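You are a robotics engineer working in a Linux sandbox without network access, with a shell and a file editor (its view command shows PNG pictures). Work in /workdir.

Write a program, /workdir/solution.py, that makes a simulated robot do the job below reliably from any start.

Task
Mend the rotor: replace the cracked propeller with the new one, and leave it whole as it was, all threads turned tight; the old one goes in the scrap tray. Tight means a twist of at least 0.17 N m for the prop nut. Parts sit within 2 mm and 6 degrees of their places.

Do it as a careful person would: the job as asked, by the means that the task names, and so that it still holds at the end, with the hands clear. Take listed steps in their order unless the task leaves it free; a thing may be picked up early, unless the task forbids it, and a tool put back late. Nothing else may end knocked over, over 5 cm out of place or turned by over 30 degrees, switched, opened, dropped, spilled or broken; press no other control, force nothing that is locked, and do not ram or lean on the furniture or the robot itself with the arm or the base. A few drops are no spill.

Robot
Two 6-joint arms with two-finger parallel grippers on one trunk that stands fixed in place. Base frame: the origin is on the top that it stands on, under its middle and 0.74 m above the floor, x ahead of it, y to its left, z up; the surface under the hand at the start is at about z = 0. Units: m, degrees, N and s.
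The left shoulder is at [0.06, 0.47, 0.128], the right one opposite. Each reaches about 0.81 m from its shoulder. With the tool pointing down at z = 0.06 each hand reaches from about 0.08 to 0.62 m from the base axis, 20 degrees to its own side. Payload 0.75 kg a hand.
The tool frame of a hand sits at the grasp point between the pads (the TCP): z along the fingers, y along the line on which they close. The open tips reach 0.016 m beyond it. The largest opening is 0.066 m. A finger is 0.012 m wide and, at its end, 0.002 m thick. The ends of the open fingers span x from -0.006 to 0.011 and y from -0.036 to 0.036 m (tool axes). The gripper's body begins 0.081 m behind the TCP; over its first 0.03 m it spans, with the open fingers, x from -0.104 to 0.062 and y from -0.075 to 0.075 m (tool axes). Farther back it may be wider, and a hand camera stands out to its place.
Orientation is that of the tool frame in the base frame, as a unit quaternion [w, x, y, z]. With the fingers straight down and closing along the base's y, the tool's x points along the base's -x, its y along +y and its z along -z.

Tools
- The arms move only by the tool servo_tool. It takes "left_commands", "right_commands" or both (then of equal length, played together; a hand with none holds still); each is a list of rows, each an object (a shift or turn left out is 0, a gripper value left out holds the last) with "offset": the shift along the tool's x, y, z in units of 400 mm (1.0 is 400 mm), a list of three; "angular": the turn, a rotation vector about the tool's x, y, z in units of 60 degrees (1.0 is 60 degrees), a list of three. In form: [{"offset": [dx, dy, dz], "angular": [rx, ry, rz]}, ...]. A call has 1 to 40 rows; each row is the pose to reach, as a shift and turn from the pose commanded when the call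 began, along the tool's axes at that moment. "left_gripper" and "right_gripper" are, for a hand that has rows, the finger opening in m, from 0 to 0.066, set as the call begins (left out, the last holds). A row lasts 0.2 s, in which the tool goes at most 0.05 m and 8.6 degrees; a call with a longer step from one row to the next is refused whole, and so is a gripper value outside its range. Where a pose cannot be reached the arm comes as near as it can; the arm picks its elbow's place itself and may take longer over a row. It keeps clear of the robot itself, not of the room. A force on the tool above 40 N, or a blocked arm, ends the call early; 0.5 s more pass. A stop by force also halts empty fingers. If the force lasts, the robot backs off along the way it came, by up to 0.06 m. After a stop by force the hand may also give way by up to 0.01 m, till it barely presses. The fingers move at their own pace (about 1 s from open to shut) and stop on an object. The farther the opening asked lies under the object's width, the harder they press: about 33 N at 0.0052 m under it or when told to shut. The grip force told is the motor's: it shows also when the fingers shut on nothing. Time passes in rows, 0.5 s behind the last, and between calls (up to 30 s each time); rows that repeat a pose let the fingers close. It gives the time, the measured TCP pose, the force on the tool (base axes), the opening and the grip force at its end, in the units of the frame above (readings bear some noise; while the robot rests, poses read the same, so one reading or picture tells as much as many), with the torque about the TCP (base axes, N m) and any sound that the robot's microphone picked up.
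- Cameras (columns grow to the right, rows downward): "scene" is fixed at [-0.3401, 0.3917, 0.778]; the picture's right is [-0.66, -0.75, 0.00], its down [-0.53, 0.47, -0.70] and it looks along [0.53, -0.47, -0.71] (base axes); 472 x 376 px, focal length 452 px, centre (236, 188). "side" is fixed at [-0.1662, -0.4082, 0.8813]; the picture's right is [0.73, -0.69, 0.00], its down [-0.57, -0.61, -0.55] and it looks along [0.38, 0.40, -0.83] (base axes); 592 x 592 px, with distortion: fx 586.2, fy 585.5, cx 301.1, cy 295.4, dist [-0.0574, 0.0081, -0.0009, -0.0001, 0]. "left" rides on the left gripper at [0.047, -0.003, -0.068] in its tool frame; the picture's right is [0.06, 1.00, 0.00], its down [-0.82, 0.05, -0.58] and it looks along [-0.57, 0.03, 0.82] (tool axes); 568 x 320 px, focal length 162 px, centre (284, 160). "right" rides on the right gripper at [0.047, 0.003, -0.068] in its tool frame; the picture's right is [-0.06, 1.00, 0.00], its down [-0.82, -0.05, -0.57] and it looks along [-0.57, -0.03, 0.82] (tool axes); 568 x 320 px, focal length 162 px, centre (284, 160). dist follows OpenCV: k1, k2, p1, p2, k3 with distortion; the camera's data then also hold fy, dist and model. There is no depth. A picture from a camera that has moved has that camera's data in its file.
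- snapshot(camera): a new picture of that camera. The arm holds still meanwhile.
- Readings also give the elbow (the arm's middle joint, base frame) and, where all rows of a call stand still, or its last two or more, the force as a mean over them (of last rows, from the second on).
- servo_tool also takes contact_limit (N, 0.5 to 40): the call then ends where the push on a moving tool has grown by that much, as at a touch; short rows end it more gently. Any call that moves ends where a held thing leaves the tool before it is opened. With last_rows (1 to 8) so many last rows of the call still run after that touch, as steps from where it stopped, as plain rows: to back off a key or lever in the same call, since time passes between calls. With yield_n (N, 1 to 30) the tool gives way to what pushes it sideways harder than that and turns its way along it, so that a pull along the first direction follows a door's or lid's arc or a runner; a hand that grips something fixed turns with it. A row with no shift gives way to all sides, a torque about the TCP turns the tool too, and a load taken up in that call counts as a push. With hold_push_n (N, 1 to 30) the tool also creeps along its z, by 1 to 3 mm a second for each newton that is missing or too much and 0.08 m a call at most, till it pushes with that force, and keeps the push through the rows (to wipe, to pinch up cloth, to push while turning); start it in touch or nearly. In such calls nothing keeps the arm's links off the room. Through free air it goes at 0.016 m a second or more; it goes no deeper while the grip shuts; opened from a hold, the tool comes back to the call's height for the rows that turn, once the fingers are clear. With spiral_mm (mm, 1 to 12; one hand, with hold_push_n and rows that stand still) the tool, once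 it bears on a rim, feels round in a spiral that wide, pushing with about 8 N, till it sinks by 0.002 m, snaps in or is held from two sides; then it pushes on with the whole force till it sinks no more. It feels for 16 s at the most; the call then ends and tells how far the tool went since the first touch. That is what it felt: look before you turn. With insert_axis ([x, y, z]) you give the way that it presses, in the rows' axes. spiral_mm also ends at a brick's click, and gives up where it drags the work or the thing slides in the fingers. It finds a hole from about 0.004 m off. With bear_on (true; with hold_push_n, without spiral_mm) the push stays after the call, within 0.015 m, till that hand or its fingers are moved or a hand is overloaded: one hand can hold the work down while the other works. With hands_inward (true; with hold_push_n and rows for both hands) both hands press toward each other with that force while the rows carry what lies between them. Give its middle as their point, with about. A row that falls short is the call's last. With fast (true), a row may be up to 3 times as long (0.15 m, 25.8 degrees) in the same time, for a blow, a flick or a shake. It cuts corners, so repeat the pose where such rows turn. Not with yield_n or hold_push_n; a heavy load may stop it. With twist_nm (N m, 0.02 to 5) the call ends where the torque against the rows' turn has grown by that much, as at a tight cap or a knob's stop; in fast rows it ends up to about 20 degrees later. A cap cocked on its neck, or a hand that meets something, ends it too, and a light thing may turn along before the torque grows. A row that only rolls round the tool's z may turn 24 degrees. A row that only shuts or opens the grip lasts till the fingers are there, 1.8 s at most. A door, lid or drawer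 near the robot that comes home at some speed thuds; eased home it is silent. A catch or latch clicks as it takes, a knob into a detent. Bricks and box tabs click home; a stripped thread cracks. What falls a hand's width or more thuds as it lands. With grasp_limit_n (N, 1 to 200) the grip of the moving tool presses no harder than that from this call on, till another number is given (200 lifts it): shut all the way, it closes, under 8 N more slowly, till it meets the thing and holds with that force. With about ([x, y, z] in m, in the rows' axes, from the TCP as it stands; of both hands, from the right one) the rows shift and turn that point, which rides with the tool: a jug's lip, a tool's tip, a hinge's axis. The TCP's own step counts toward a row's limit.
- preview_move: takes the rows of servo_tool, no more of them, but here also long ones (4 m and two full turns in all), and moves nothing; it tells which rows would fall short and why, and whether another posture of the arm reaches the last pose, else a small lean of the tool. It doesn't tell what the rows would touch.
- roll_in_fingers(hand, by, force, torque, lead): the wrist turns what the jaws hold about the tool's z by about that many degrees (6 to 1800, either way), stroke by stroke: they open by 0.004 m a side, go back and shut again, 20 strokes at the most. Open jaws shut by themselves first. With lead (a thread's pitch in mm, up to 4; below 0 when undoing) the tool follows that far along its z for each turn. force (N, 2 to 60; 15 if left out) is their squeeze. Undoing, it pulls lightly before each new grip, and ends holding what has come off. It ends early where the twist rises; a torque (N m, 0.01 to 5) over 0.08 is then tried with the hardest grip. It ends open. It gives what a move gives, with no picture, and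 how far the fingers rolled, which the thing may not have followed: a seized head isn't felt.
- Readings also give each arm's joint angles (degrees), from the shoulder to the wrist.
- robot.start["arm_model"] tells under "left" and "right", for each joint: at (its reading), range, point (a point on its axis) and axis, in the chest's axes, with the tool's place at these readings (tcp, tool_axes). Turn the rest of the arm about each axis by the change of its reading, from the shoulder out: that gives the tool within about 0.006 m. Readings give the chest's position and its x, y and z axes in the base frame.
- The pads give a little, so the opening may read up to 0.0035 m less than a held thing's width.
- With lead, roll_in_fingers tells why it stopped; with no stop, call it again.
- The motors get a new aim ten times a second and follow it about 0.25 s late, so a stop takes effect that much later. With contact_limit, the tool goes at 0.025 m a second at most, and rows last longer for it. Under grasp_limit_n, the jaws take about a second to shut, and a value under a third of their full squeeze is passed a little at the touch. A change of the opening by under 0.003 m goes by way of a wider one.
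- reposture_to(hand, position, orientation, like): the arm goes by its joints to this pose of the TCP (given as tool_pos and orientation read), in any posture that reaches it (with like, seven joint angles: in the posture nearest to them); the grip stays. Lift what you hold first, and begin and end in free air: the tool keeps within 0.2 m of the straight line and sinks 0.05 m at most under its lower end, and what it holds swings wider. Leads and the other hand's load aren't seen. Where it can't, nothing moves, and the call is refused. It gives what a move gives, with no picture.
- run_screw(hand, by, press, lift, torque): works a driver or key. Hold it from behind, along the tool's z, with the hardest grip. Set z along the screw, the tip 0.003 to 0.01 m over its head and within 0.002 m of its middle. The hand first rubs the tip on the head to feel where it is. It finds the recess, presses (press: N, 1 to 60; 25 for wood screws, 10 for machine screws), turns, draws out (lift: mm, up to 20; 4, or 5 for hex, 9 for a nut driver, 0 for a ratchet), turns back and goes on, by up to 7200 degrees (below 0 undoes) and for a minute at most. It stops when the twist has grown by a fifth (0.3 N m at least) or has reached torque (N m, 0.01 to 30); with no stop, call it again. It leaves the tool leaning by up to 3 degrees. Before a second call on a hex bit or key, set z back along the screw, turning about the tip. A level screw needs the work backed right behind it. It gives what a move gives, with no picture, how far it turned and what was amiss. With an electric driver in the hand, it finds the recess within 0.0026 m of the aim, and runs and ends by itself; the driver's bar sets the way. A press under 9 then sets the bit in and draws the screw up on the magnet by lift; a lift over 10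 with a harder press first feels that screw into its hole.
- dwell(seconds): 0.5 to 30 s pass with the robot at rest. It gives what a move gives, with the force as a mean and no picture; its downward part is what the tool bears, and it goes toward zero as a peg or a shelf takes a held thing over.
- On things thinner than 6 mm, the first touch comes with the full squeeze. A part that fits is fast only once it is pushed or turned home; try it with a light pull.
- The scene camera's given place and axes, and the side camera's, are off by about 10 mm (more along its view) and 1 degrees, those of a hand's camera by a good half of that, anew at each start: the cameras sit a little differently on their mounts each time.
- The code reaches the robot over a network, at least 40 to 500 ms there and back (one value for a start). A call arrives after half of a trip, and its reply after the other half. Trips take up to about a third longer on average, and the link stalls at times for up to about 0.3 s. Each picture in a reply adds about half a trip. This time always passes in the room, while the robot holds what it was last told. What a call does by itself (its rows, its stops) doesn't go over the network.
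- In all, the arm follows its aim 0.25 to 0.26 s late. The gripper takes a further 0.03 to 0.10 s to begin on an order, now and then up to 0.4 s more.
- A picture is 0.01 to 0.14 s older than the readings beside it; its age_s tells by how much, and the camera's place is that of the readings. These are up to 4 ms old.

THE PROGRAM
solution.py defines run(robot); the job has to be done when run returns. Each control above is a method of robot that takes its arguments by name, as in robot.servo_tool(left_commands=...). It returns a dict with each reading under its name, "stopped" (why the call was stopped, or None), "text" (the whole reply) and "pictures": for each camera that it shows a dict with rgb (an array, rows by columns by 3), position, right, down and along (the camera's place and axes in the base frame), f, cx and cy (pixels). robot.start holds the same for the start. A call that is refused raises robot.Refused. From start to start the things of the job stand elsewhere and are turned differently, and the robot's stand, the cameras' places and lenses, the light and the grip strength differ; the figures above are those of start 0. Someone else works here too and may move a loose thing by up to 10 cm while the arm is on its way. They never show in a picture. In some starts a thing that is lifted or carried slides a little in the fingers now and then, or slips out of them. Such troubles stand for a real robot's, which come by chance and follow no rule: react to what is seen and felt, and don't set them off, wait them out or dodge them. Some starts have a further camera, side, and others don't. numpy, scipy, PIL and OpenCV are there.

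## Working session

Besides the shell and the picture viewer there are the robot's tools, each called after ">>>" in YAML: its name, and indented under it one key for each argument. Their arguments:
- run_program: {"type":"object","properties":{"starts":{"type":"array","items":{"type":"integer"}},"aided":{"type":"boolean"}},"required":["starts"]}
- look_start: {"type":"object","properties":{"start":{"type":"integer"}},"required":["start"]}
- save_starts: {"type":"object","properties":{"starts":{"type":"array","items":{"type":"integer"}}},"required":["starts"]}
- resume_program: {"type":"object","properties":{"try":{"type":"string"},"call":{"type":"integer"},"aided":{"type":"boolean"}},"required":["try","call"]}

Start 0 reads:
t: 0.0
left_tool_pos: [0.2601, 0.1299, 0.3038]
left_orientation: [-0.002, 0.001, 1.0, 0.004]
left_wrist_force: [0.0, 0.2, 0.3]
left_torque: [0.05, 0.0, 0.02]
left_opening: 0.066
left_gripper_force: 0.1
left_joint angles: [59.6, 9.9, 0.0, 62.6, 0.0, 108.1, 59.4]
left_elbow: [0.1147, 0.3748, 0.4128]
right_tool_pos: [0.2661, -0.1166, 0.3037]
right_orientation: [-0.002, 0.0, 1.0, -0.005]
right_wrist_force: [-0.1, 0.3, 1.0]
right_torque: [0.0, 0.01, 0.0]
right_opening: 0.0657
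right_gripper_force: 0.0
right_joint angles: [59.8, 13.4, 0.0, 57.6, -0.1, 109.6, 59.7]
right_elbow: [0.126, -0.359, 0.4042]
chest position: [-0.0001, 0.0001, 0.1281]
chest axes: [[1.0, -0.0002, 0.0], [0.0002, 1.0, 0.0], [0.0, 0.0, 1.0]]
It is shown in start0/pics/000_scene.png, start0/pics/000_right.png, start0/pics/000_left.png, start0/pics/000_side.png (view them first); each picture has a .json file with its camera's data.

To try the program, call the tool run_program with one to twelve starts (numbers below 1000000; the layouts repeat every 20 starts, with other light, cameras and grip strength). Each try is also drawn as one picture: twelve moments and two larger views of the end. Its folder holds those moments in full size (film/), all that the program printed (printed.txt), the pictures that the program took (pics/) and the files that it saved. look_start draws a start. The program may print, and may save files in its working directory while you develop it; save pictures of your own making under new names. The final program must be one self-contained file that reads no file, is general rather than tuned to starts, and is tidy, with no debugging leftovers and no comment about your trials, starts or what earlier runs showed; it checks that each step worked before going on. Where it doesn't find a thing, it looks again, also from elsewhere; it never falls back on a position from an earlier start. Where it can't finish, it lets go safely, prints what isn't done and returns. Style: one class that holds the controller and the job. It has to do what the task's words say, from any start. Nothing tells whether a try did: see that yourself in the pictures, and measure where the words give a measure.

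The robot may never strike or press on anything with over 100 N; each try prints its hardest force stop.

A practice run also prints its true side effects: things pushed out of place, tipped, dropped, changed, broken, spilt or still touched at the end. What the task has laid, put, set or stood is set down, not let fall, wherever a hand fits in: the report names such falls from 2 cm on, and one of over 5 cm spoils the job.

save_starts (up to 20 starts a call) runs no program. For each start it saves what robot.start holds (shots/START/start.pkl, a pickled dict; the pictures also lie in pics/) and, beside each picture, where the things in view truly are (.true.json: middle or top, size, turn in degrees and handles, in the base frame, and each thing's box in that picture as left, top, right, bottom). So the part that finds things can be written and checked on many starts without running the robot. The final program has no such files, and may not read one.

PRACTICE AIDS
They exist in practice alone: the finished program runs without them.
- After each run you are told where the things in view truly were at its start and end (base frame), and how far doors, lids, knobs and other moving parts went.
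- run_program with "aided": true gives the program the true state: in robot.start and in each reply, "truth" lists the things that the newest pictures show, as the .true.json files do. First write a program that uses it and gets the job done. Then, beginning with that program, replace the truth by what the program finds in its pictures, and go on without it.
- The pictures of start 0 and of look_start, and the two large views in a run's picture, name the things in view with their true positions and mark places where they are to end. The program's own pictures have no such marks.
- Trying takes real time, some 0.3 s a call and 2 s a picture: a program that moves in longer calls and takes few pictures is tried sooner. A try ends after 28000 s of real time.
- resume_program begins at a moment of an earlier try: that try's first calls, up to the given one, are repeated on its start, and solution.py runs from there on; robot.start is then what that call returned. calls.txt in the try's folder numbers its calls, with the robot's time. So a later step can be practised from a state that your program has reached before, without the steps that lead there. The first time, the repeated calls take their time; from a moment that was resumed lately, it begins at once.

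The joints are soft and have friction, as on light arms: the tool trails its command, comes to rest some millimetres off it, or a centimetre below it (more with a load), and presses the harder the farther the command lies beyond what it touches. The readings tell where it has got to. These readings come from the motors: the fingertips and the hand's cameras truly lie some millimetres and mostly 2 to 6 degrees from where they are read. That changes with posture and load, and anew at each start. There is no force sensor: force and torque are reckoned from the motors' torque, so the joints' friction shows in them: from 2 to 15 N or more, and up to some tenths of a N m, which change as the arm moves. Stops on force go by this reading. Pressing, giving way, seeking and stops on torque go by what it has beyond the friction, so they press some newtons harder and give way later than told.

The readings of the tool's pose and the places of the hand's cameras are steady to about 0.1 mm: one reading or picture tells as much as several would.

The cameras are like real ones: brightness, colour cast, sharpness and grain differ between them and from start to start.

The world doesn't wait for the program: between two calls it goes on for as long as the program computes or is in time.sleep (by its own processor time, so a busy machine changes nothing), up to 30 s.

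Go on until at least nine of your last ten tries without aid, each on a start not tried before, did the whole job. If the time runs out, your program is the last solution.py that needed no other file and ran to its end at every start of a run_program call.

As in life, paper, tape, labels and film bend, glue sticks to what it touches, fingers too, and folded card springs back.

```bash
cd /workdir; ls -laR . | head -60; cat start0/pics/*.json; nproc; free -g; python3 -c "import numpy, scipy, cv2, PIL; print(numpy.__version__, scipy.__version__, cv2.__version__, PIL.__version__)"; python3 --version
```

```text
.:
total 16
drwxr-xr-x  4 agent agent 4096 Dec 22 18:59 .
drwxr-xr-x 22 root  root  4096 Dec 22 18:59 ..
drwxr-xr-x  2 agent agent 4096 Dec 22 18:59 pics
drwxr-xr-x  3 agent agent 4096 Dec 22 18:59 start0

./pics:
total 8
drwxr-xr-x 2 agent agent 4096 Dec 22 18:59 .
drwxr-xr-x 4 agent agent 4096 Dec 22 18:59 ..

./start0:
total 12
drwxr-xr-x 3 agent agent 4096 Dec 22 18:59 .
drwxr-xr-x 4 agent agent 4096 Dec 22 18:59 ..
drwxr-xr-x 2 agent agent 4096 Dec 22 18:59 pics

./start0/pics:
total 1204
drwxr-xr-x 2 agent agent   4096 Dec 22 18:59 .
drwxr-xr-x 3 agent agent   4096 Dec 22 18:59 ..
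-rw-r--r-- 1 agent agent    197 Jan  1  1970 000_left.json
-rw-r--r-- 1 agent agent 227824 Jan  1  1970 000_left.png
-rw-r--r-- 1 agent agent    201 Jan  1  1970 000_right.json
-rw-r--r-- 1 agent agent 238083 Jan  1  1970 000_right.png
-rw-r--r-- 1 agent agent    198 Jan  1  1970 000_scene.json
-rw-r--r-- 1 agent agent 276058 Jan  1  1970 000_scene.png
-rw-r--r-- 1 agent agent    279 Jan  1  1970 000_side.json
-rw-r--r-- 1 agent agent 457691 Jan  1  1970 000_side.png
{"position": [0.2127, 0.1269, 0.3727], "right": [-0.0604, 0.9982, 0.0098], "down": [0.8196, 0.044, 0.5713], "along": [0.5698, 0.0425, -0.8207], "f": 161.7, "cx": 284.0, "cy": 160.0, "age_s": 0.039}{"position": [0.2204, -0.1138, 0.3719], "right": [0.0568, 0.9983, -0.0096], "down": [0.8192, -0.0411, 0.5721], "along": [0.5708, -0.0404, -0.8201], "f": 161.7, "cx": 284.0, "cy": 160.0, "age_s": 0.053}{"position": [-0.3401, 0.3917, 0.778], "right": [-0.6644, -0.7474, 0.0], "down": [-0.5313, 0.4724, -0.7033], "along": [0.5256, -0.4673, -0.7109], "f": 451.6, "cx": 236.0, "cy": 188.0, "age_s": 0.07}{"position": [-0.1662, -0.4082, 0.8813], "right": [0.7281, -0.6855, 0.0], "down": [-0.5717, -0.6072, -0.5518], "along": [0.3782, 0.4017, -0.834], "f": 586.2, "cx": 301.1, "cy": 295.4, "fy": 585.5, "dist": [-0.0574, 0.0081, -0.0009, -0.0001, 0], "model": "radial", "age_s": 0.063}2
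               total        used        free      shared  buff/cache   available
Mem:               3           0           3           0           0           3
Swap:              0           0           0
2.3.5 1.16.1 4.12.0 12.3.0
Python 3.13.15
```

View /workdir/start0/pics/000_scene.png

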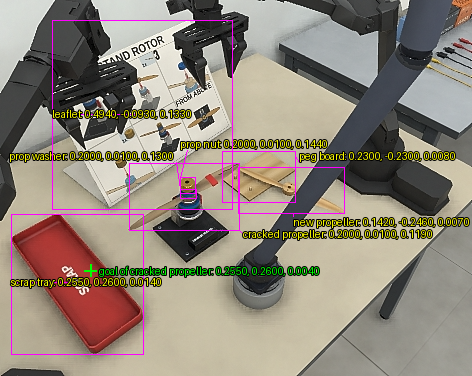

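View /workdir/start0/pics/000_side.png

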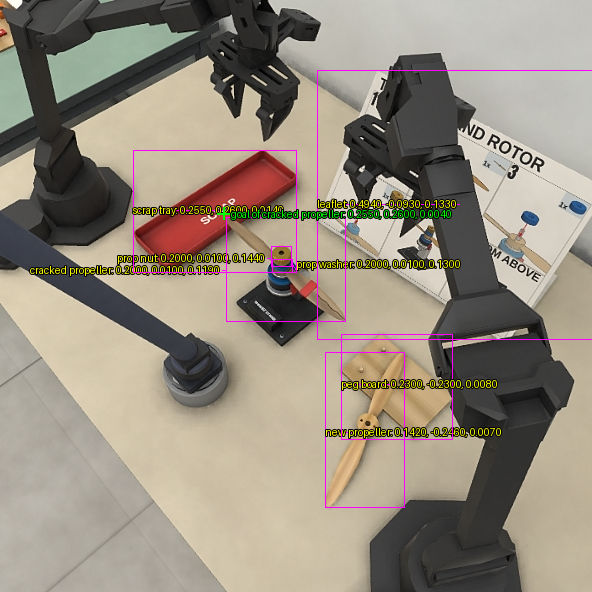

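View /workdir/start0/pics/000_left.png

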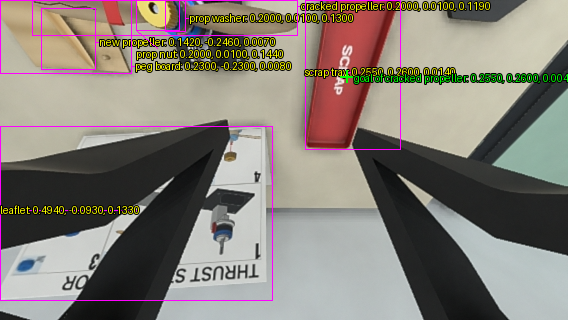

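View /workdir/start0/pics/000_right.png

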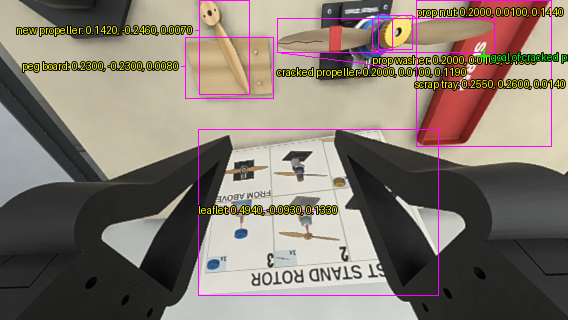

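>>> save_starts:
  starts: [0,1,2,3,4,5,6,7,8,9,10,11,12,13,14,15,16,17,18,19]

```text
shots/0: start.pkl, pics/000_scene.true.json, pics/000_right.true.json, pics/000_left.true.json, pics/000_side.true.json
shots/1: start.pkl, pics/000_scene.true.json, pics/000_right.true.json, pics/000_left.true.json, pics/000_side.true.json
shots/2: start.pkl, pics/000_scene.true.json, pics/000_right.true.json, pics/000_left.true.json, pics/000_side.true.json
shots/3: start.pkl, pics/000_scene.true.json, pics/000_right.true.json, pics/000_left.true.json, pics/000_side.true.json
shots/4: start.pkl, pics/000_scene.true.json, pics/000_right.true.json, pics/000_left.true.json, pics/000_side.true.json
shots/5: start.pkl, pics/000_scene.true.json, pics/000_right.true.json, pics/000_left.true.json, pics/000_side.true.json
shots/6: start.pkl, pics/000_scene.true.json, pics/000_right.true.json, pics/000_left.true.json, pics/000_side.true.json
shots/7: start.pkl, pics/000_scene.true.json, pics/000_right.true.json, pics/000_left.true.json, pics/000_side.true.json
shots/8: start.pkl, pics/000_scene.true.json, pics/000_right.true.json, pics/000_left.true.json, pics/000_side.true.json
shots/9: start.pkl, pics/000_scene.true.json, pics/000_right.true.json, pics/000_left.true.json, pics/000_side.true.json
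shots/10: start.pkl, pics/000_scene.true.json, pics/000_right.true.json, pics/000_left.true.json, pics/000_side.true.json
shots/11: start.pkl, pics/000_scene.true.json, pics/000_right.true.json, pics/000_left.true.json, pics/000_side.true.json
shots/12: start.pkl, pics/000_scene.true.json, pics/000_right.true.json, pics/000_left.true.json, pics/000_side.true.json
shots/13: start.pkl, pics/000_scene.true.json, pics/000_right.true.json, pics/000_left.true.json, pics/000_side.true.json
shots/14: start.pkl, pics/000_scene.true.json, pics/000_right.true.json, pics/000_left.true.json, pics/000_side.true.json
shots/15: start.pkl, pics/000_scene.true.json, pics/000_right.true.json, pics/000_left.true.json, pics/000_side.true.json
shots/16: start.pkl, pics/000_scene.true.json, pics/000_right.true.json, pics/000_left.true.json, pics/000_side.true.json
shots/17: start.pkl, pics/000_scene.true.json, pics/000_right.true.json, pics/000_left.true.json, pics/000_side.true.json
shots/18: start.pkl, pics/000_scene.true.json, pics/000_right.true.json, pics/000_left.true.json, pics/000_side.true.json
shots/19: start.pkl, pics/000_scene.true.json, pics/000_right.true.json, pics/000_left.true.json, pics/000_side.true.json
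```

```bash
cd /workdir; ls -R shots/0; cat shots/0/pics/000_scene.true.json; echo; cat shots/0/pics/000_right.true.json; python3 -c "
import pickle
s=pickle.load(open('shots/0/start.pkl','rb'))
for k,v in s.items():
    if k=='pictures':
        for c,p in v.items(): print(c,{a:(b if a!='rgb' else b.shape) for a,b in p.items()})
    else: print(k,repr(v))
"
```

```text
shots/0:
pics
start.pkl

shots/0/pics:
000_left.json
000_left.png
000_left.true.json
000_right.json
000_right.png
000_right.true.json
000_scene.json
000_scene.png
000_scene.true.json
000_side.json
000_side.png
000_side.true.json
{"time_s": 0.0, "things": [{"name": "new propeller", "centre": [0.142, -0.246, 0.007], "size": [0.28, 0.033, 0.013], "yaw": -161.0, "tilt": 3, "foot_top_z": [-0.005, 0.02], "box": [238, 167, 344, 213]}, {"name": "prop washer", "centre": [0.2, 0.01, 0.13], "size": [0.031, 0.031, 0.009], "yaw": -90.0, "tilt": 0, "foot_top_z": [0.125, 0.134], "box": [180, 189, 196, 198]}, {"name": "prop nut", "centre": [0.2, 0.01, 0.144], "size": [0.029, 0.029, 0.019], "yaw": -90.0, "tilt": 0, "foot_top_z": [0.134, 0.153], "box": [180, 177, 195, 193]}, {"name": "cracked propeller", "centre": [0.2, 0.01, 0.119], "size": [0.28, 0.033, 0.013], "yaw": -90.0, "tilt": 0, "foot_top_z": [0.112, 0.125], "box": [129, 163, 239, 230]}, {"name": "scrap tray", "top": [0.255, 0.26, 0.004], "size": [0.104, 0.324], "yaw": -90.0}, {"name": "leaflet", "centre": [0.494, -0.093, 0.133], "size": [0.42, 0.193, 0.265], "yaw": -84.0, "tilt": 0, "foot_top_z": [0.0, 0.265], "box": [52, 20, 232, 209]}, {"name": "scrap tray", "centre": [0.255, 0.26, 0.014], "size": [0.11, 0.33, 0.028], "yaw": -90.0, "tilt": 0, "foot_top_z": [0.0, 0.028], "box": [11, 214, 143, 354]}, {"name": "peg board", "centre": [0.23, -0.23, 0.008], "size":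 [0.16, 0.1, 0.015], "yaw": -90.0, "tilt": 0, "foot_top_z": [0.0, 0.015], "box": [222, 151, 295, 202]}]}
{"time_s": 0.0, "things": [{"name": "new propeller", "centre": [0.142, -0.246, 0.007], "size": [0.28, 0.033, 0.013], "yaw": -161.0, "tilt": 3, "foot_top_z": [-0.005, 0.02], "box": [199, 0, 249, 94]}, {"name": "prop washer", "centre": [0.2, 0.01, 0.13], "size": [0.031, 0.031, 0.009], "yaw": -90.0, "tilt": 0, "foot_top_z": [0.125, 0.134], "box": [372, 18, 392, 50]}, {"name": "prop nut", "centre": [0.2, 0.01, 0.144], "size": [0.029, 0.029, 0.019], "yaw": -90.0, "tilt": 0, "foot_top_z": [0.134, 0.153], "box": [378, 15, 412, 49]}, {"name": "cracked propeller", "centre": [0.2, 0.01, 0.119], "size": [0.28, 0.033, 0.013], "yaw": -90.0, "tilt": 0, "foot_top_z": [0.112, 0.125], "box": [277, 18, 494, 52]}, {"name": "scrap tray", "top": [0.255, 0.26, 0.004], "size": [0.104, 0.324], "yaw": -90.0}, {"name": "leaflet", "centre": [0.494, -0.093, 0.133], "size": [0.42, 0.193, 0.265], "yaw": -84.0, "tilt": 0, "foot_top_z": [0.0, 0.265], "box": [198, 129, 438, 295]}, {"name": "scrap tray", "centre": [0.255, 0.26, 0.014], "size": [0.11, 0.33, 0.028], "yaw": -90.0, "tilt": 0, "foot_top_z": [0.0, 0.028], "box": [416, 0, 551, 146]}, {"name": "peg board", "centre": [0.23, -0.23, 0.008], "size": [0.16, 0.1, 0.015], "yaw": -90.0, "tilt": 0, "foot_top_z": [0.0, 0.015], "box": [185, 37, 273, 98]}]}stopped None
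text 't: 0.0\nleft_tool_pos: [0.2601, 0.1299, 0.3038]\nleft_orientation: [-0.002, 0.001, 1.0, 0.004]\nleft_wrist_force: [0.0, 0.2, 0.3]\nleft_torque: [0.05, 0.0, 0.02]\nleft_opening: 0.066\nleft_gripper_force: 0.1\nleft_joint angles: [59.6, 9.9, 0.0, 62.6, 0.0, 108.1, 59.4]\nleft_elbow: [0.1147, 0.3748, 0.4128]\nright_tool_pos: [0.2661, -0.1166, 0.3037]\nright_orientation: [-0.002, 0.0, 1.0, -0.005]\nright_wrist_force: [-0.1, 0.3, 1.0]\nright_torque: [0.0, 0.01, 0.0]\nright_opening: 0.0657\nright_gripper_force: 0.0\nright_joint angles: [59.8, 13.4, 0.0, 57.6, -0.1, 109.6, 59.7]\nright_elbow: [0.126, -0.359, 0.4042]\nchest position: [-0.0001, 0.0001, 0.1281]\nchest axes: [[1.0, -0.0002, 0.0], [0.0002, 1.0, 0.0], [0.0, 0.0, 1.0]]'
t 0.0
left_tool_pos [0.2601, 0.1299, 0.3038]
left_orientation [-0.002, 0.001, 1.0, 0.004]
left_wrist_force [0.0, 0.2, 0.3]
left_torque [0.05, 0.0, 0.02]
left_opening 0.066
left_gripper_force 0.1
left_joint angles [59.6, 9.9, 0.0, 62.6, 0.0, 108.1, 59.4]
left_elbow [0.1147, 0.3748, 0.4128]
right_tool_pos [0.2661, -0.1166, 0.3037]
right_orientation [-0.002, 0.0, 1.0, -0.005]
right_wrist_force [-0.1, 0.3, 1.0]
right_torque [0.0, 0.01, 0.0]
right_opening 0.0657
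right_gripper_force 0.0
right_joint angles [59.8, 13.4, 0.0, 57.6, -0.1, 109.6, 59.7]
right_elbow [0.126, -0.359, 0.4042]
chest position [-0.0001, 0.0001, 0.1281]
chest axes [[1.0, -0.0002, 0.0], [0.0002, 1.0, 0.0], [0.0, 0.0, 1.0]]
scene {'position': array([-0.3401,  0.3917,  0.778 ]), 'right': array([-0.6644, -0.7474,  0.    ]), 'down': array([-0.5313,  0.4724, -0.7033]), 'along': array([ 0.5256, -0.4673, -0.7109]), 'f': 451.6, 'cx': 236.0, 'cy': 188.0, 'age_s': 0.07, 'rgb': (376, 472, 3)}
right {'position': array([ 0.2204, -0.1138,  0.3719]), 'right': array([ 0.0568,  0.9983, -0.0096]), 'down': array([ 0.8192, -0.0411,  0.5721]), 'along': array([ 0.5708, -0.0404, -0.8201]), 'f': 161.7, 'cx': 284.0, 'cy': 160.0, 'age_s': 0.053, 'rgb': (320, 568, 3)}
left {'position': array([0.2127, 0.1269, 0.3727]), 'right': array([-0.0604,  0.9982,  0.0098]), 'down': array([0.8196, 0.044 , 0.5713]), 'along': array([ 0.5698,  0.0425, -0.8207]), 'f': 161.7, 'cx': 284.0, 'cy': 160.0, 'age_s': 0.039, 'rgb': (320, 568, 3)}
side {'position': array([-0.1662, -0.4082,  0.8813]), 'right': array([ 0.7281, -0.6855,  0.    ]), 'down': array([-0.5717, -0.6072, -0.5518]), 'along': array([ 0.3782,  0.4017, -0.834 ]), 'f': 586.2, 'cx': 301.1, 'cy': 295.4, 'fy': 585.5, 'dist': array([-0.0574,  0.0081, -0.0009, -0.0001,  0.    ]), 'model': 'radial', 'age_s': 0.063, 'rgb': (592, 592, 3)}
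arm_model {'left': {'at': [59.57, 9.91, 0.0, 62.59, 0.02, 108.11, 59.43], 'range': [[-175.0, 175.0], [-104.0, 70.0], [0.0, 0.0], [2.0, 178.0], [-175.0, 175.0], [-105.0, 126.0], [-175.0, 175.0]], 'point': [[0.06, 0.47, -0.048], [0.06, 0.47, 0.0], [0.06, 0.47, 0.0], [0.1159, 0.3749, 0.2853], [0.2125, 0.2104, 0.3454], [0.2608, 0.1282, 0.3755], [0.2602, 0.1291, 0.2708]], 'axis': [[0.0, 0.0, -1.0], [0.8622, 0.5065, 0.0], [0.0, 0.0, 0.0], [0.8622, 0.5065, 0.0], [-0.4831, 0.8223, -0.3007], [0.8623, 0.5064, -0.0003], [0.0057, -0.009, 0.9999]], 'slides': [False, False, False, False, False, False, False], 'tcp': [0.2597, 0.13, 0.1758], 'tool_axes': [[-1.0, 0.0016, 0.0049], [0.0017, 1.0, 0.009], [-0.0049, 0.009, -0.9999]]}, 'right': {'at': [59.79, 13.45, 0.0, 57.58, -0.05, 109.6, 59.67], 'range': [[-175.0, 175.0], [-104.0, 70.0], [0.0, 0.0], [2.0, 178.0], [-175.0, 175.0], [-105.0, 126.0], [-175.0, 175.0]], 'point': [[0.06, -0.47, -0.048], [0.06, -0.47, 0.0], [0.06, -0.47, 0.0], [0.1243, -0.3597, 0.278], [0.2194, -0.1962, 0.343], [0.267, -0.1145, 0.3755], [0.2665, -0.1155, 0.2708]], 'axis': [[0.0, 0.0, 1.0], [-0.8642, 0.5032, 0.0], [0.0, 0.0, 0.0], [-0.8642, 0.5032, 0.0], [0.4759, 0.8172, 0.3251], [-0.864, 0.5035, -0.0009], [-0.0047, -0.0099, -0.9999]], 'slides': [False, False, False, False, False, False, False], 'tcp': [0.2662, -0.1165, 0.1758], 'tool_axes': [[-1.0, -0.0009, 0.0039], [-0.0009, 1.0, -0.0099], [-0.0039, -0.0099, -0.9999]]}}
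```

```bash
cd /workdir; python3 -c "
import pickle, json, glob
for i in range(20):
    s=pickle.load(open(f'shots/{i}/start.pkl','rb'))
    T={}
    for f in sorted(glob.glob(f'shots/{i}/pics/*.true.json')):
        for t in json.load(open(f))['things']:
            if 'centre' in t: T[t['name']]=t
    print(i, list(s['pictures']), s['left_tool_pos'], s['right_tool_pos'], s['chest position'], s['pictures']['scene']['position'], s['pictures']['scene']['rgb'].shape, s['pictures']['left']['rgb'].shape, s['pictures']['left']['f'])
    for k,t in sorted(T.items()): print('    ',k,t['centre'],t['size'],t['yaw'],t['tilt'])
"
python3 -c "
from PIL import Image
import pickle
ims=[Image.fromarray(pickle.load(open(f'/workdir/shots/{i}/start.pkl','rb'))['pictures']['scene']['rgb']) for i in range(20)]
W=Image.new('RGB',(472*4,376*3))
for k in range(2):
    W=Image.new('RGB',(472*4,376*3))
    for i,im in enumerate(ims[k*12:k*12+12]): W.paste(im,((i%4)*472,(i//4)*376))
    W.save(f'/workdir/pics/scenes{k}.png')
"
```

```text
0 ['scene', 'right', 'left', 'side'] [0.2601, 0.1299, 0.3038] [0.2661, -0.1166, 0.3037] [-0.0001, 0.0001, 0.1281] [-0.3401  0.3917  0.778 ] (376, 472, 3) (320, 568, 3) 161.7
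     cracked propeller [0.2, 0.01, 0.119] [0.28, 0.033, 0.013] -90.0 0
     leaflet [0.494, -0.093, 0.133] [0.42, 0.193, 0.265] -84.0 0
     new propeller [0.142, -0.246, 0.007] [0.28, 0.033, 0.013] -161.0 3
     peg board [0.23, -0.23, 0.008] [0.16, 0.1, 0.015] -90.0 0
     prop nut [0.2, 0.01, 0.144] [0.029, 0.029, 0.019] -90.0 0
     prop washer [0.2, 0.01, 0.13] [0.031, 0.031, 0.009] -90.0 0
     scrap tray [0.255, 0.26, 0.014] [0.11, 0.33, 0.028] -90.0 0
1 ['scene', 'right', 'left', 'side'] [0.271, 0.1044, 0.3034] [0.2656, -0.1177, 0.3035] [0.0001, -0.0002, 0.128] [-0.0805 -0.5617  0.8837] (376, 472, 3) (320, 568, 3) 161.7
     cracked propeller [0.25, 0.01, 0.119] [0.28, 0.033, 0.013] -90.0 0
     leaflet [0.516, -0.077, 0.133] [0.42, 0.193, 0.265] -93.0 0
     new propeller [0.215, -0.311, 0.012] [0.28, 0.033, 0.013] -57.0 21
     peg board [0.254, -0.269, 0.008] [0.16, 0.1, 0.015] -65.0 0
     prop nut [0.25, 0.01, 0.144] [0.029, 0.029, 0.019] -90.0 0
     prop washer [0.25, 0.01, 0.13] [0.031, 0.031, 0.009] -90.0 0
     scrap tray [0.305, 0.26, 0.014] [0.11, 0.33, 0.028] -90.0 0
2 ['scene', 'right', 'left', 'side'] [0.2833, 0.0636, 0.3028] [0.3094, -0.1729, 0.304] [-0.0001, -0.0, 0.128] [ 0.6449 -0.853   1.0898] (376, 472, 3) (320, 568, 3) 161.7
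     cracked propeller [0.3, -0.04, 0.119] [0.28, 0.033, 0.013] -90.0 0
     leaflet [0.567, -0.2, 0.133] [0.42, 0.193, 0.265] -77.0 0
     new propeller [0.12, -0.27, 0.007] [0.28, 0.033, 0.013] 61.0 3
     peg board [0.192, -0.231, 0.008] [0.16, 0.1, 0.015] -66.0 0
     prop nut [0.3, -0.04, 0.144] [0.029, 0.029, 0.019] -90.0 0
     prop washer [0.3, -0.04, 0.13] [0.031, 0.031, 0.009] -90.0 0
     scrap tray [0.355, 0.21, 0.014] [0.11, 0.33, 0.028] -90.0 0
3 ['scene', 'right', 'left', 'side'] [0.2766, 0.0879, 0.3036] [0.258, -0.1331, 0.3045] [0.0002, -0.0001, 0.128] [-0.5895  0.66    0.8595] (376, 472, 3) (320, 568, 3) 161.7
     cracked propeller [0.2, 0.01, 0.119] [0.28, 0.033, 0.013] -90.0 0
     leaflet [0.534, -0.101, 0.133] [0.42, 0.193, 0.265] -90.0 0
     new propeller [0.229, -0.357, 0.013] [0.28, 0.033, 0.013] 68.0 0
     peg board [0.173, -0.288, 0.008] [0.16, 0.1, 0.015] -82.0 0
     prop nut [0.2, 0.01, 0.144] [0.029, 0.029, 0.019] -90.0 0
     prop washer [0.2, 0.01, 0.13] [0.031, 0.031, 0.009] -90.0 0
     scrap tray [0.255, 0.26, 0.014] [0.11, 0.33, 0.028] -90.0 0
4 ['scene', 'right', 'left', 'side'] [0.2663, 0.1155, 0.3034] [0.2823, -0.069, 0.3029] [0.0001, -0.0001, 0.1281] [-0.6316  1.0741  1.0345] (376, 472, 3) (320, 568, 3) 161.7
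     cracked propeller [0.3, 0.06, 0.119] [0.28, 0.033, 0.013] -90.0 0
     leaflet [0.661, 0.139, 0.133] [0.42, 0.193, 0.265] -91.0 0
     new propeller [0.253, -0.274, 0.012] [0.28, 0.033, 0.013] -136.0 5
     peg board [0.311, -0.202, 0.008] [0.16, 0.1, 0.015] -107.0 0
     prop nut [0.3, 0.06, 0.144] [0.029, 0.029, 0.019] -90.0 0
     prop washer [0.3, 0.06, 0.13] [0.031, 0.031, 0.009] -90.0 0
     scrap tray [0.355, 0.31, 0.014] [0.11, 0.33, 0.028] -90.0 0
5 ['scene', 'right', 'left', 'side'] [0.2627, 0.1229, 0.3041] [0.2633, -0.1215, 0.3037] [-0.0001, -0.0002, 0.128] [-0.1087 -0.4717  0.9307] (376, 472, 3) (320, 568, 3) 161.7
     cracked propeller [0.2, -0.04, 0.119] [0.28, 0.033, 0.013] -90.0 0
     leaflet [0.523, -0.225, 0.133] [0.42, 0.193, 0.265] -90.0 0
     new propeller [0.312, -0.189, 0.007] [0.28, 0.033, 0.013] -53.0 2
     peg board [0.23, -0.28, 0.008] [0.16, 0.1, 0.015] -90.0 0
     prop nut [0.2, -0.04, 0.144] [0.029, 0.029, 0.019] -90.0 0
     prop washer [0.2, -0.04, 0.13] [0.031, 0.031, 0.009] -90.0 0
     scrap tray [0.255, 0.21, 0.014] [0.11, 0.33, 0.028] -90.0 0
6 ['scene', 'right', 'left', 'side'] [0.2695, 0.107, 0.3037] [0.3124, -0.1676, 0.3038] [-0.0, -0.0001, 0.128] [-0.3327  0.6896  1.016 ] (376, 472, 3) (320, 568, 3) 161.7
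     cracked propeller [0.25, 0.01, 0.119] [0.28, 0.033, 0.013] -90.0 0
     leaflet [0.586, -0.087, 0.133] [0.42, 0.193, 0.265] -91.0 0
     new propeller [0.228, -0.335, 0.013] [0.28, 0.033, 0.013] 33.0 0
     peg board [0.169, -0.296, 0.008] [0.16, 0.1, 0.015] -66.0 0
     prop nut [0.25, 0.01, 0.144] [0.029, 0.029, 0.019] -90.0 0
     prop washer [0.25, 0.01, 0.13] [0.031, 0.031, 0.009] -90.0 0
     scrap tray [0.305, 0.26, 0.014] [0.11, 0.33, 0.028] -90.0 0
7 ['scene', 'right', 'left', 'side'] [0.2803, 0.0758, 0.303] [0.3096, -0.1728, 0.3042] [0.0, -0.0, 0.1279] [-0.331  -0.512   0.7281] (376, 472, 3) (320, 568, 3) 161.7
     cracked propeller [0.2, -0.04, 0.119] [0.28, 0.033, 0.013] -90.0 0
     leaflet [0.467, -0.16, 0.133] [0.42, 0.193, 0.265] -95.0 0
     new propeller [0.158, -0.248, 0.013] [0.28, 0.033, 0.013] -64.0 0
     peg board [0.148, -0.301, 0.008] [0.16, 0.1, 0.015] -106.0 0
     prop nut [0.2, -0.04, 0.144] [0.029, 0.029, 0.019] -90.0 0
     prop washer [0.2, -0.04, 0.13] [0.031, 0.031, 0.009] -90.0 0
     scrap tray [0.255, 0.21, 0.014] [0.11, 0.33, 0.028] -90.0 0
8 ['scene', 'right', 'left', 'side'] [0.2708, 0.1043, 0.3038] [0.2699, -0.1052, 0.3038] [0.0001, 0.0, 0.128] [0.1627 0.7829 0.4558] (376, 472, 3) (320, 568, 3) 161.7
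     cracked propeller [0.25, 0.01, 0.119] [0.28, 0.033, 0.013] -90.0 0
     leaflet [0.511, -0.127, 0.133] [0.42, 0.193, 0.265] -101.0 0
     new propeller [0.228, -0.301, 0.012] [0.28, 0.033, 0.013] 91.0 5
     peg board [0.231, -0.214, 0.008] [0.16, 0.1, 0.015] -84.0 0
     prop nut [0.25, 0.01, 0.144] [0.029, 0.029, 0.019] -90.0 0
     prop washer [0.25, 0.01, 0.13] [0.031, 0.031, 0.009] -90.0 0
     scrap tray [0.305, 0.26, 0.014] [0.11, 0.33, 0.028] -90.0 0
9 ['scene', 'right', 'left', 'side'] [0.2555, 0.137, 0.3044] [0.2767, -0.0885, 0.303] [0.0002, 0.0001, 0.1279] [-0.1513 -0.3715  0.9095] (376, 472, 3) (320, 568, 3) 161.7
     cracked propeller [0.2, 0.01, 0.119] [0.28, 0.033, 0.013] -90.0 0
     leaflet [0.487, -0.137, 0.133] [0.42, 0.193, 0.265] -89.0 0
     new propeller [0.177, -0.235, 0.013] [0.28, 0.033, 0.013] 177.0 0
     peg board [0.154, -0.162, 0.008] [0.16, 0.1, 0.015] -72.0 0
     prop nut [0.2, 0.01, 0.144] [0.029, 0.029, 0.019] -90.0 0
     prop washer [0.2, 0.01, 0.13] [0.031, 0.031, 0.009] -90.0 0
     scrap tray [0.255, 0.26, 0.014] [0.11, 0.33, 0.028] -90.0 0
10 ['scene', 'right', 'left', 'side'] [0.2816, 0.0716, 0.3033] [0.2595, -0.1298, 0.3042] [0.0, 0.0002, 0.1278] [-0.2706  0.3369  0.8014] (376, 472, 3) (320, 568, 3) 161.7
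     cracked propeller [0.3, -0.04, 0.119] [0.28, 0.033, 0.013] -90.0 0
     leaflet [0.586, -0.113, 0.133] [0.42, 0.193, 0.265] -79.0 0
     new propeller [0.233, -0.239, 0.013] [0.28, 0.033, 0.013] -176.0 0
     peg board [0.279, -0.205, 0.008] [0.16, 0.1, 0.015] -95.0 0
     prop nut [0.3, -0.04, 0.144] [0.029, 0.029, 0.019] -90.0 0
     prop washer [0.3, -0.04, 0.13] [0.031, 0.031, 0.009] -90.0 0
     scrap tray [0.355, 0.21, 0.014] [0.11, 0.33, 0.028] -90.0 0
11 ['scene', 'right', 'left', 'side'] [0.2792, 0.0805, 0.3024] [0.305, -0.1802, 0.3042] [-0.0001, 0.0, 0.128] [-0.3743 -0.436   0.7642] (376, 472, 3) (320, 568, 3) 161.7
     cracked propeller [0.25, 0.01, 0.119] [0.28, 0.033, 0.013] -90.0 0
     leaflet [0.514, -0.09, 0.133] [0.42, 0.193, 0.265] -101.0 0
     new propeller [0.148, -0.304, 0.007] [0.28, 0.033, 0.013] 148.0 0
     peg board [0.28, -0.23, 0.008] [0.16, 0.1, 0.015] -90.0 0
     prop nut [0.25, 0.01, 0.144] [0.029, 0.029, 0.019] -90.0 0
     prop washer [0.25, 0.01, 0.13] [0.031, 0.031, 0.009] -90.0 0
     scrap tray [0.305, 0.26, 0.014] [0.11, 0.33, 0.028] -90.0 0
12 ['scene', 'right', 'left', 'side'] [0.2811, 0.0729, 0.3033] [0.3016, -0.1862, 0.3039] [-0.0001, 0.0, 0.1282] [-0.432  -1.0439  1.1908] (376, 472, 3) (320, 568, 3) 161.7
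     cracked propeller [0.3, -0.04, 0.119] [0.28, 0.033, 0.013] -90.0 0
     leaflet [0.639, -0.159, 0.133] [0.42, 0.193, 0.265] -95.0 0
     new propeller [0.312, -0.254, 0.013] [0.28, 0.033, 0.013] -180.0 0
     peg board [0.316, -0.329, 0.008] [0.16, 0.1, 0.015] -74.0 0
     prop nut [0.3, -0.04, 0.144] [0.029, 0.029, 0.019] -90.0 0
     prop washer [0.3, -0.04, 0.13] [0.031, 0.031, 0.009] -90.0 0
     scrap tray [0.355, 0.21, 0.014] [0.11, 0.33, 0.028] -90.0 0
13 ['scene', 'right', 'left', 'side'] [0.3064, 0.1789, 0.3035] [0.2823, -0.0676, 0.3031] [0.0001, -0.0, 0.1279] [-0.3954 -0.576   1.1378] (376, 472, 3) (320, 568, 3) 161.7
     cracked propeller [0.3, 0.06, 0.119] [0.28, 0.033, 0.013] -90.0 0
     leaflet [0.572, -0.137, 0.133] [0.42, 0.193, 0.265] -111.0 0
     new propeller [0.195, -0.284, 0.007] [0.28, 0.033, 0.013] -97.0 0
     peg board [0.33, -0.18, 0.008] [0.16, 0.1, 0.015] -90.0 0
     prop nut [0.3, 0.06, 0.144] [0.029, 0.029, 0.019] -90.0 0
     prop washer [0.3, 0.06, 0.13] [0.031, 0.031, 0.009] -90.0 0
     scrap tray [0.355, 0.31, 0.014] [0.11, 0.33, 0.028] -90.0 0
14 ['scene', 'right', 'left', 'side'] [0.2845, 0.0595, 0.3033] [0.3047, -0.1804, 0.304] [-0.0, -0.0001, 0.1279] [-0.0518 -0.7872  1.1855] (376, 472, 3) (320, 568, 3) 161.7
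     cracked propeller [0.25, 0.01, 0.119] [0.28, 0.033, 0.013] -90.0 0
     leaflet [0.607, -0.018, 0.133] [0.42, 0.193, 0.265] -88.0 0
     new propeller [0.323, -0.377, 0.007] [0.28, 0.033, 0.013] -4.0 0
     peg board [0.28, -0.23, 0.008] [0.16, 0.1, 0.015] -90.0 0
     prop nut [0.25, 0.01, 0.144] [0.029, 0.029, 0.019] -90.0 0
     prop washer [0.25, 0.01, 0.13] [0.031, 0.031, 0.009] -90.0 0
     scrap tray [0.305, 0.26, 0.014] [0.11, 0.33, 0.028] -90.0 0
15 ['scene', 'right', 'left', 'side'] [0.2693, 0.1085, 0.3034] [0.2637, -0.1209, 0.3035] [-0.0001, -0.0001, 0.128] [-0.7884  0.9503  1.1356] (376, 472, 3) (320, 568, 3) 161.7
     cracked propeller [0.15, 0.01, 0.119] [0.28, 0.033, 0.013] -90.0 0
     leaflet [0.471, -0.135, 0.133] [0.42, 0.193, 0.265] -87.0 0
     new propeller [0.221, -0.252, 0.013] [0.28, 0.033, 0.013] 136.0 0
     peg board [0.201, -0.186, 0.008] [0.16, 0.1, 0.015] -95.0 0
     prop nut [0.15, 0.01, 0.144] [0.029, 0.029, 0.019] -90.0 0
     prop washer [0.15, 0.01, 0.13] [0.031, 0.031, 0.009] -90.0 0
     scrap tray [0.205, 0.26, 0.014] [0.11, 0.33, 0.028] -90.0 0
16 ['scene', 'right', 'left', 'side'] [0.3078, 0.176, 0.3044] [0.2956, -0.0357, 0.3033] [0.0, -0.0002, 0.128] [-0.3867  0.5302  0.6344] (376, 472, 3) (320, 568, 3) 161.7
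     cracked propeller [0.15, 0.01, 0.119] [0.28, 0.033, 0.013] -90.0 0
     leaflet [0.462, -0.12, 0.133] [0.42, 0.193, 0.265] -93.0 0
     new propeller [0.245, -0.204, 0.01] [0.28, 0.033, 0.013] 114.0 12
     peg board [0.18, -0.23, 0.008] [0.16, 0.1, 0.015] -90.0 0
     prop nut [0.15, 0.01, 0.144] [0.029, 0.029, 0.019] -90.0 0
     prop washer [0.15, 0.01, 0.13] [0.031, 0.031, 0.009] -90.0 0
     scrap tray [0.205, 0.26, 0.014] [0.11, 0.33, 0.028] -90.0 0
17 ['scene', 'right', 'left', 'side'] [0.3006, 0.47, 0.3255] [0.349, -0.3946, 0.3268] [-0.0, 0.0001, 0.1278] [-0.8891 -0.9285  1.2217] (376, 472, 3) (320, 568, 3) 161.7
     cracked propeller [0.1, -0.09, 0.119] [0.28, 0.033, 0.013] -90.0 0
     leaflet [0.451, -0.138, 0.133] [0.42, 0.193, 0.265] -94.0 0
     new propeller [0.243, -0.265, 0.011] [0.28, 0.033, 0.013] 62.0 15
     peg board [0.173, -0.322, 0.008] [0.16, 0.1, 0.015] -103.0 0
     prop nut [0.1, -0.09, 0.144] [0.029, 0.029, 0.019] -90.0 0
     prop washer [0.1, -0.09, 0.13] [0.031, 0.031, 0.009] -90.0 0
18 ['scene', 'right', 'left', 'side'] [0.2997, 0.19, 0.3044] [0.2723, -0.1007, 0.3031] [0.0001, -0.0001, 0.128] [-0.3041  0.4312  0.7862] (376, 472, 3) (320, 568, 3) 161.7
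     cracked propeller [0.15, 0.01, 0.119] [0.28, 0.033, 0.013] -90.0 0
     leaflet [0.465, -0.056, 0.133] [0.42, 0.193, 0.265] -83.0 0
     new propeller [0.134, -0.208, 0.013] [0.28, 0.033, 0.013] 56.0 0
     peg board [0.117, -0.241, 0.008] [0.16, 0.1, 0.015] -83.0 0
     prop nut [0.15, 0.01, 0.144] [0.029, 0.029, 0.019] -90.0 0
     prop washer [0.15, 0.01, 0.13] [0.031, 0.031, 0.009] -90.0 0
     scrap tray [0.205, 0.26, 0.014] [0.11, 0.33, 0.028] -90.0 0
19 ['scene', 'right', 'left', 'side'] [0.2741, 0.0956, 0.3031] [0.2584, -0.1314, 0.3044] [-0.0, 0.0001, 0.1278] [-0.3675  0.4886  0.7969] (376, 472, 3) (320, 568, 3) 161.7
     cracked propeller [0.15, 0.01, 0.119] [0.28, 0.033, 0.013] -90.0 0
     leaflet [0.406, -0.159, 0.133] [0.42, 0.193, 0.265] -98.0 0
     new propeller [0.0, -0.274, 0.007] [0.28, 0.033, 0.013] 79.0 0
     peg board [0.18, -0.23, 0.008] [0.16, 0.1, 0.015] -90.0 0
     prop nut [0.15, 0.01, 0.144] [0.029, 0.029, 0.019] -90.0 0
     prop washer [0.15, 0.01, 0.13] [0.031, 0.031, 0.009] -90.0 0
     scrap tray [0.205, 0.26, 0.014] [0.11, 0.33, 0.028] -90.0 0
```

View /workdir/pics/scenes0.png

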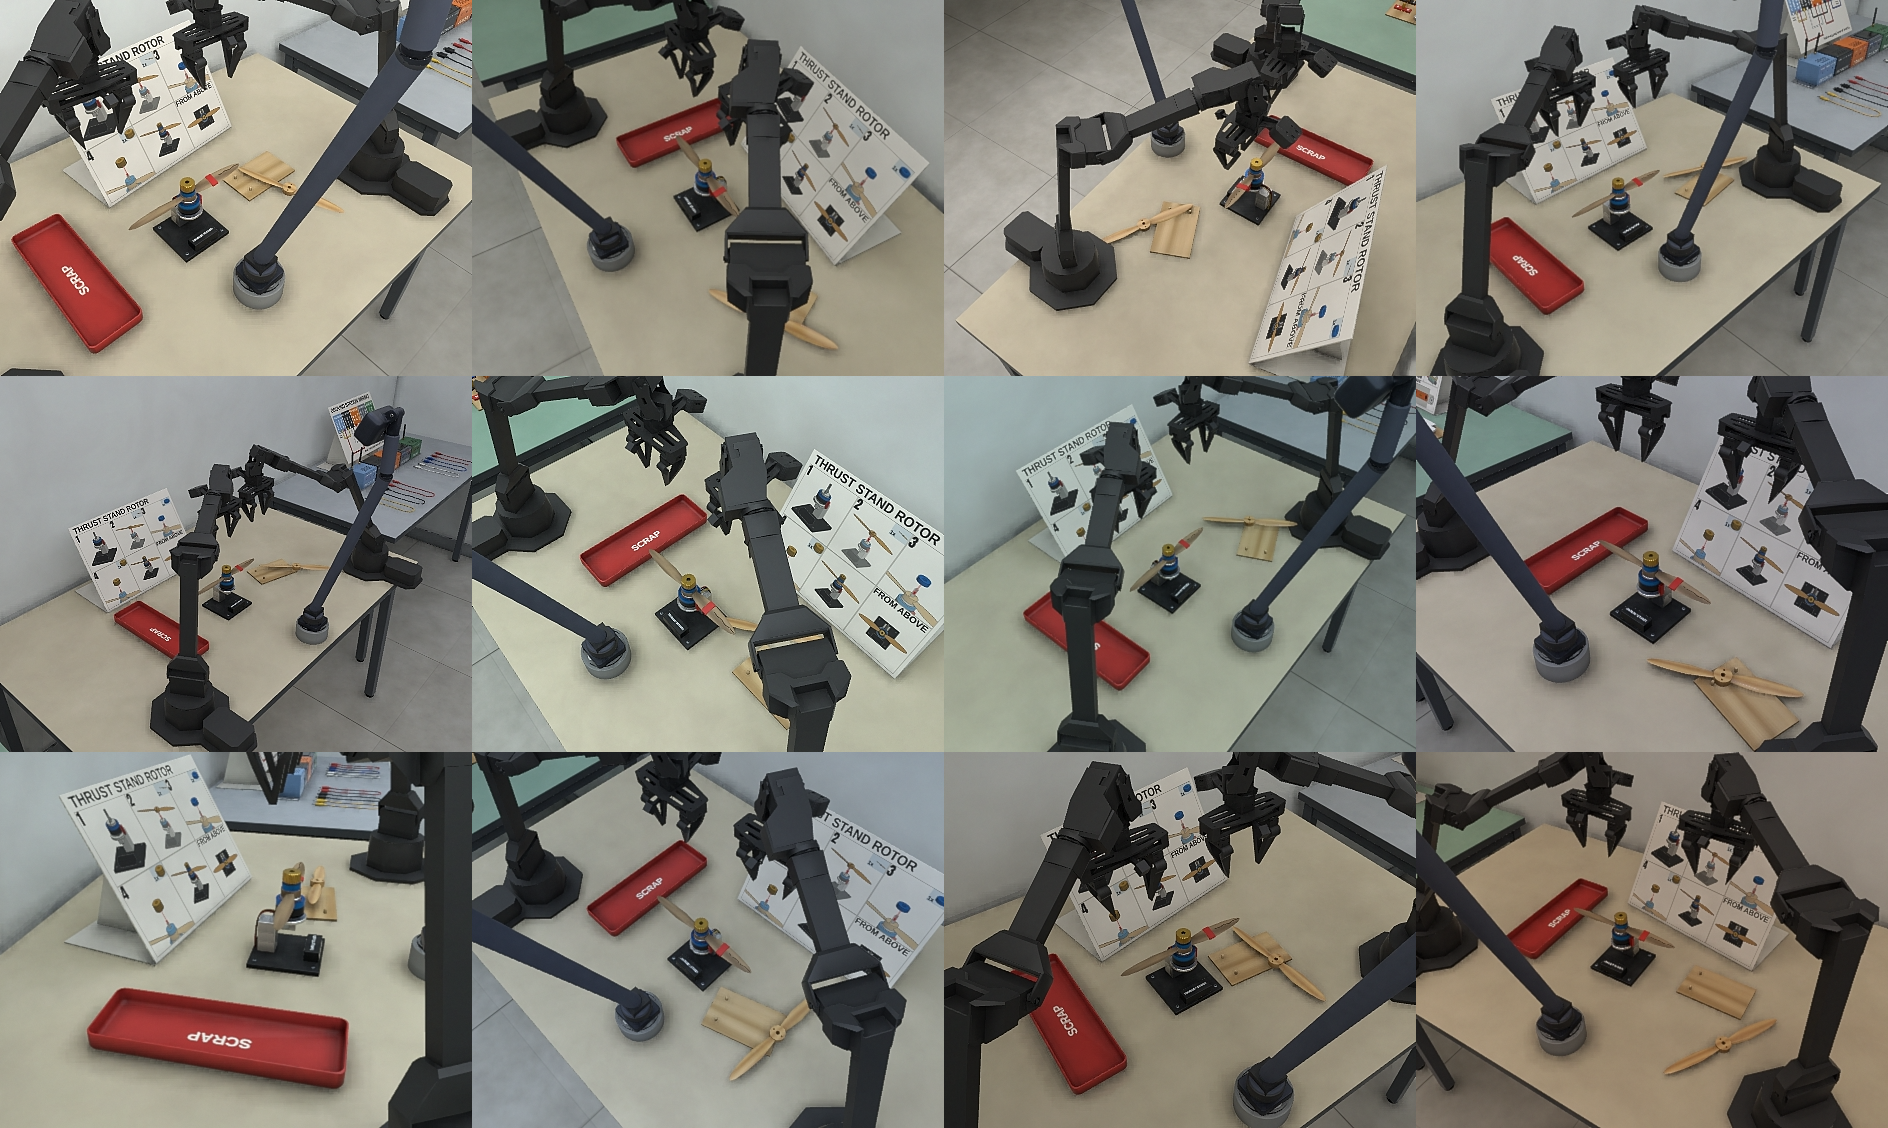

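```bash
cd /workdir; python3 -c "
from PIL import Image
import pickle
ims=[Image.fromarray(pickle.load(open(f'/workdir/shots/{i}/start.pkl','rb'))['pictures']['side']['rgb']) for i in range(20)]
print([im.size for im in ims])
for k in range(2):
    W=Image.new('RGB',(592*3,592*2))
    for i,im in enumerate(ims[k*6:k*6+6]): W.paste(im,((i%3)*592,(i//3)*592))
    W.save(f'/workdir/pics/sides{k}.png')
"
```

```text
[(592, 592), (592, 592), (592, 592), (592, 592), (592, 592), (592, 592), (592, 592), (592, 592), (592, 592), (592, 592), (592, 592), (592, 592), (592, 592), (592, 592), (592, 592), (592, 592), (592, 592), (592, 592), (592, 592), (592, 592)]
```

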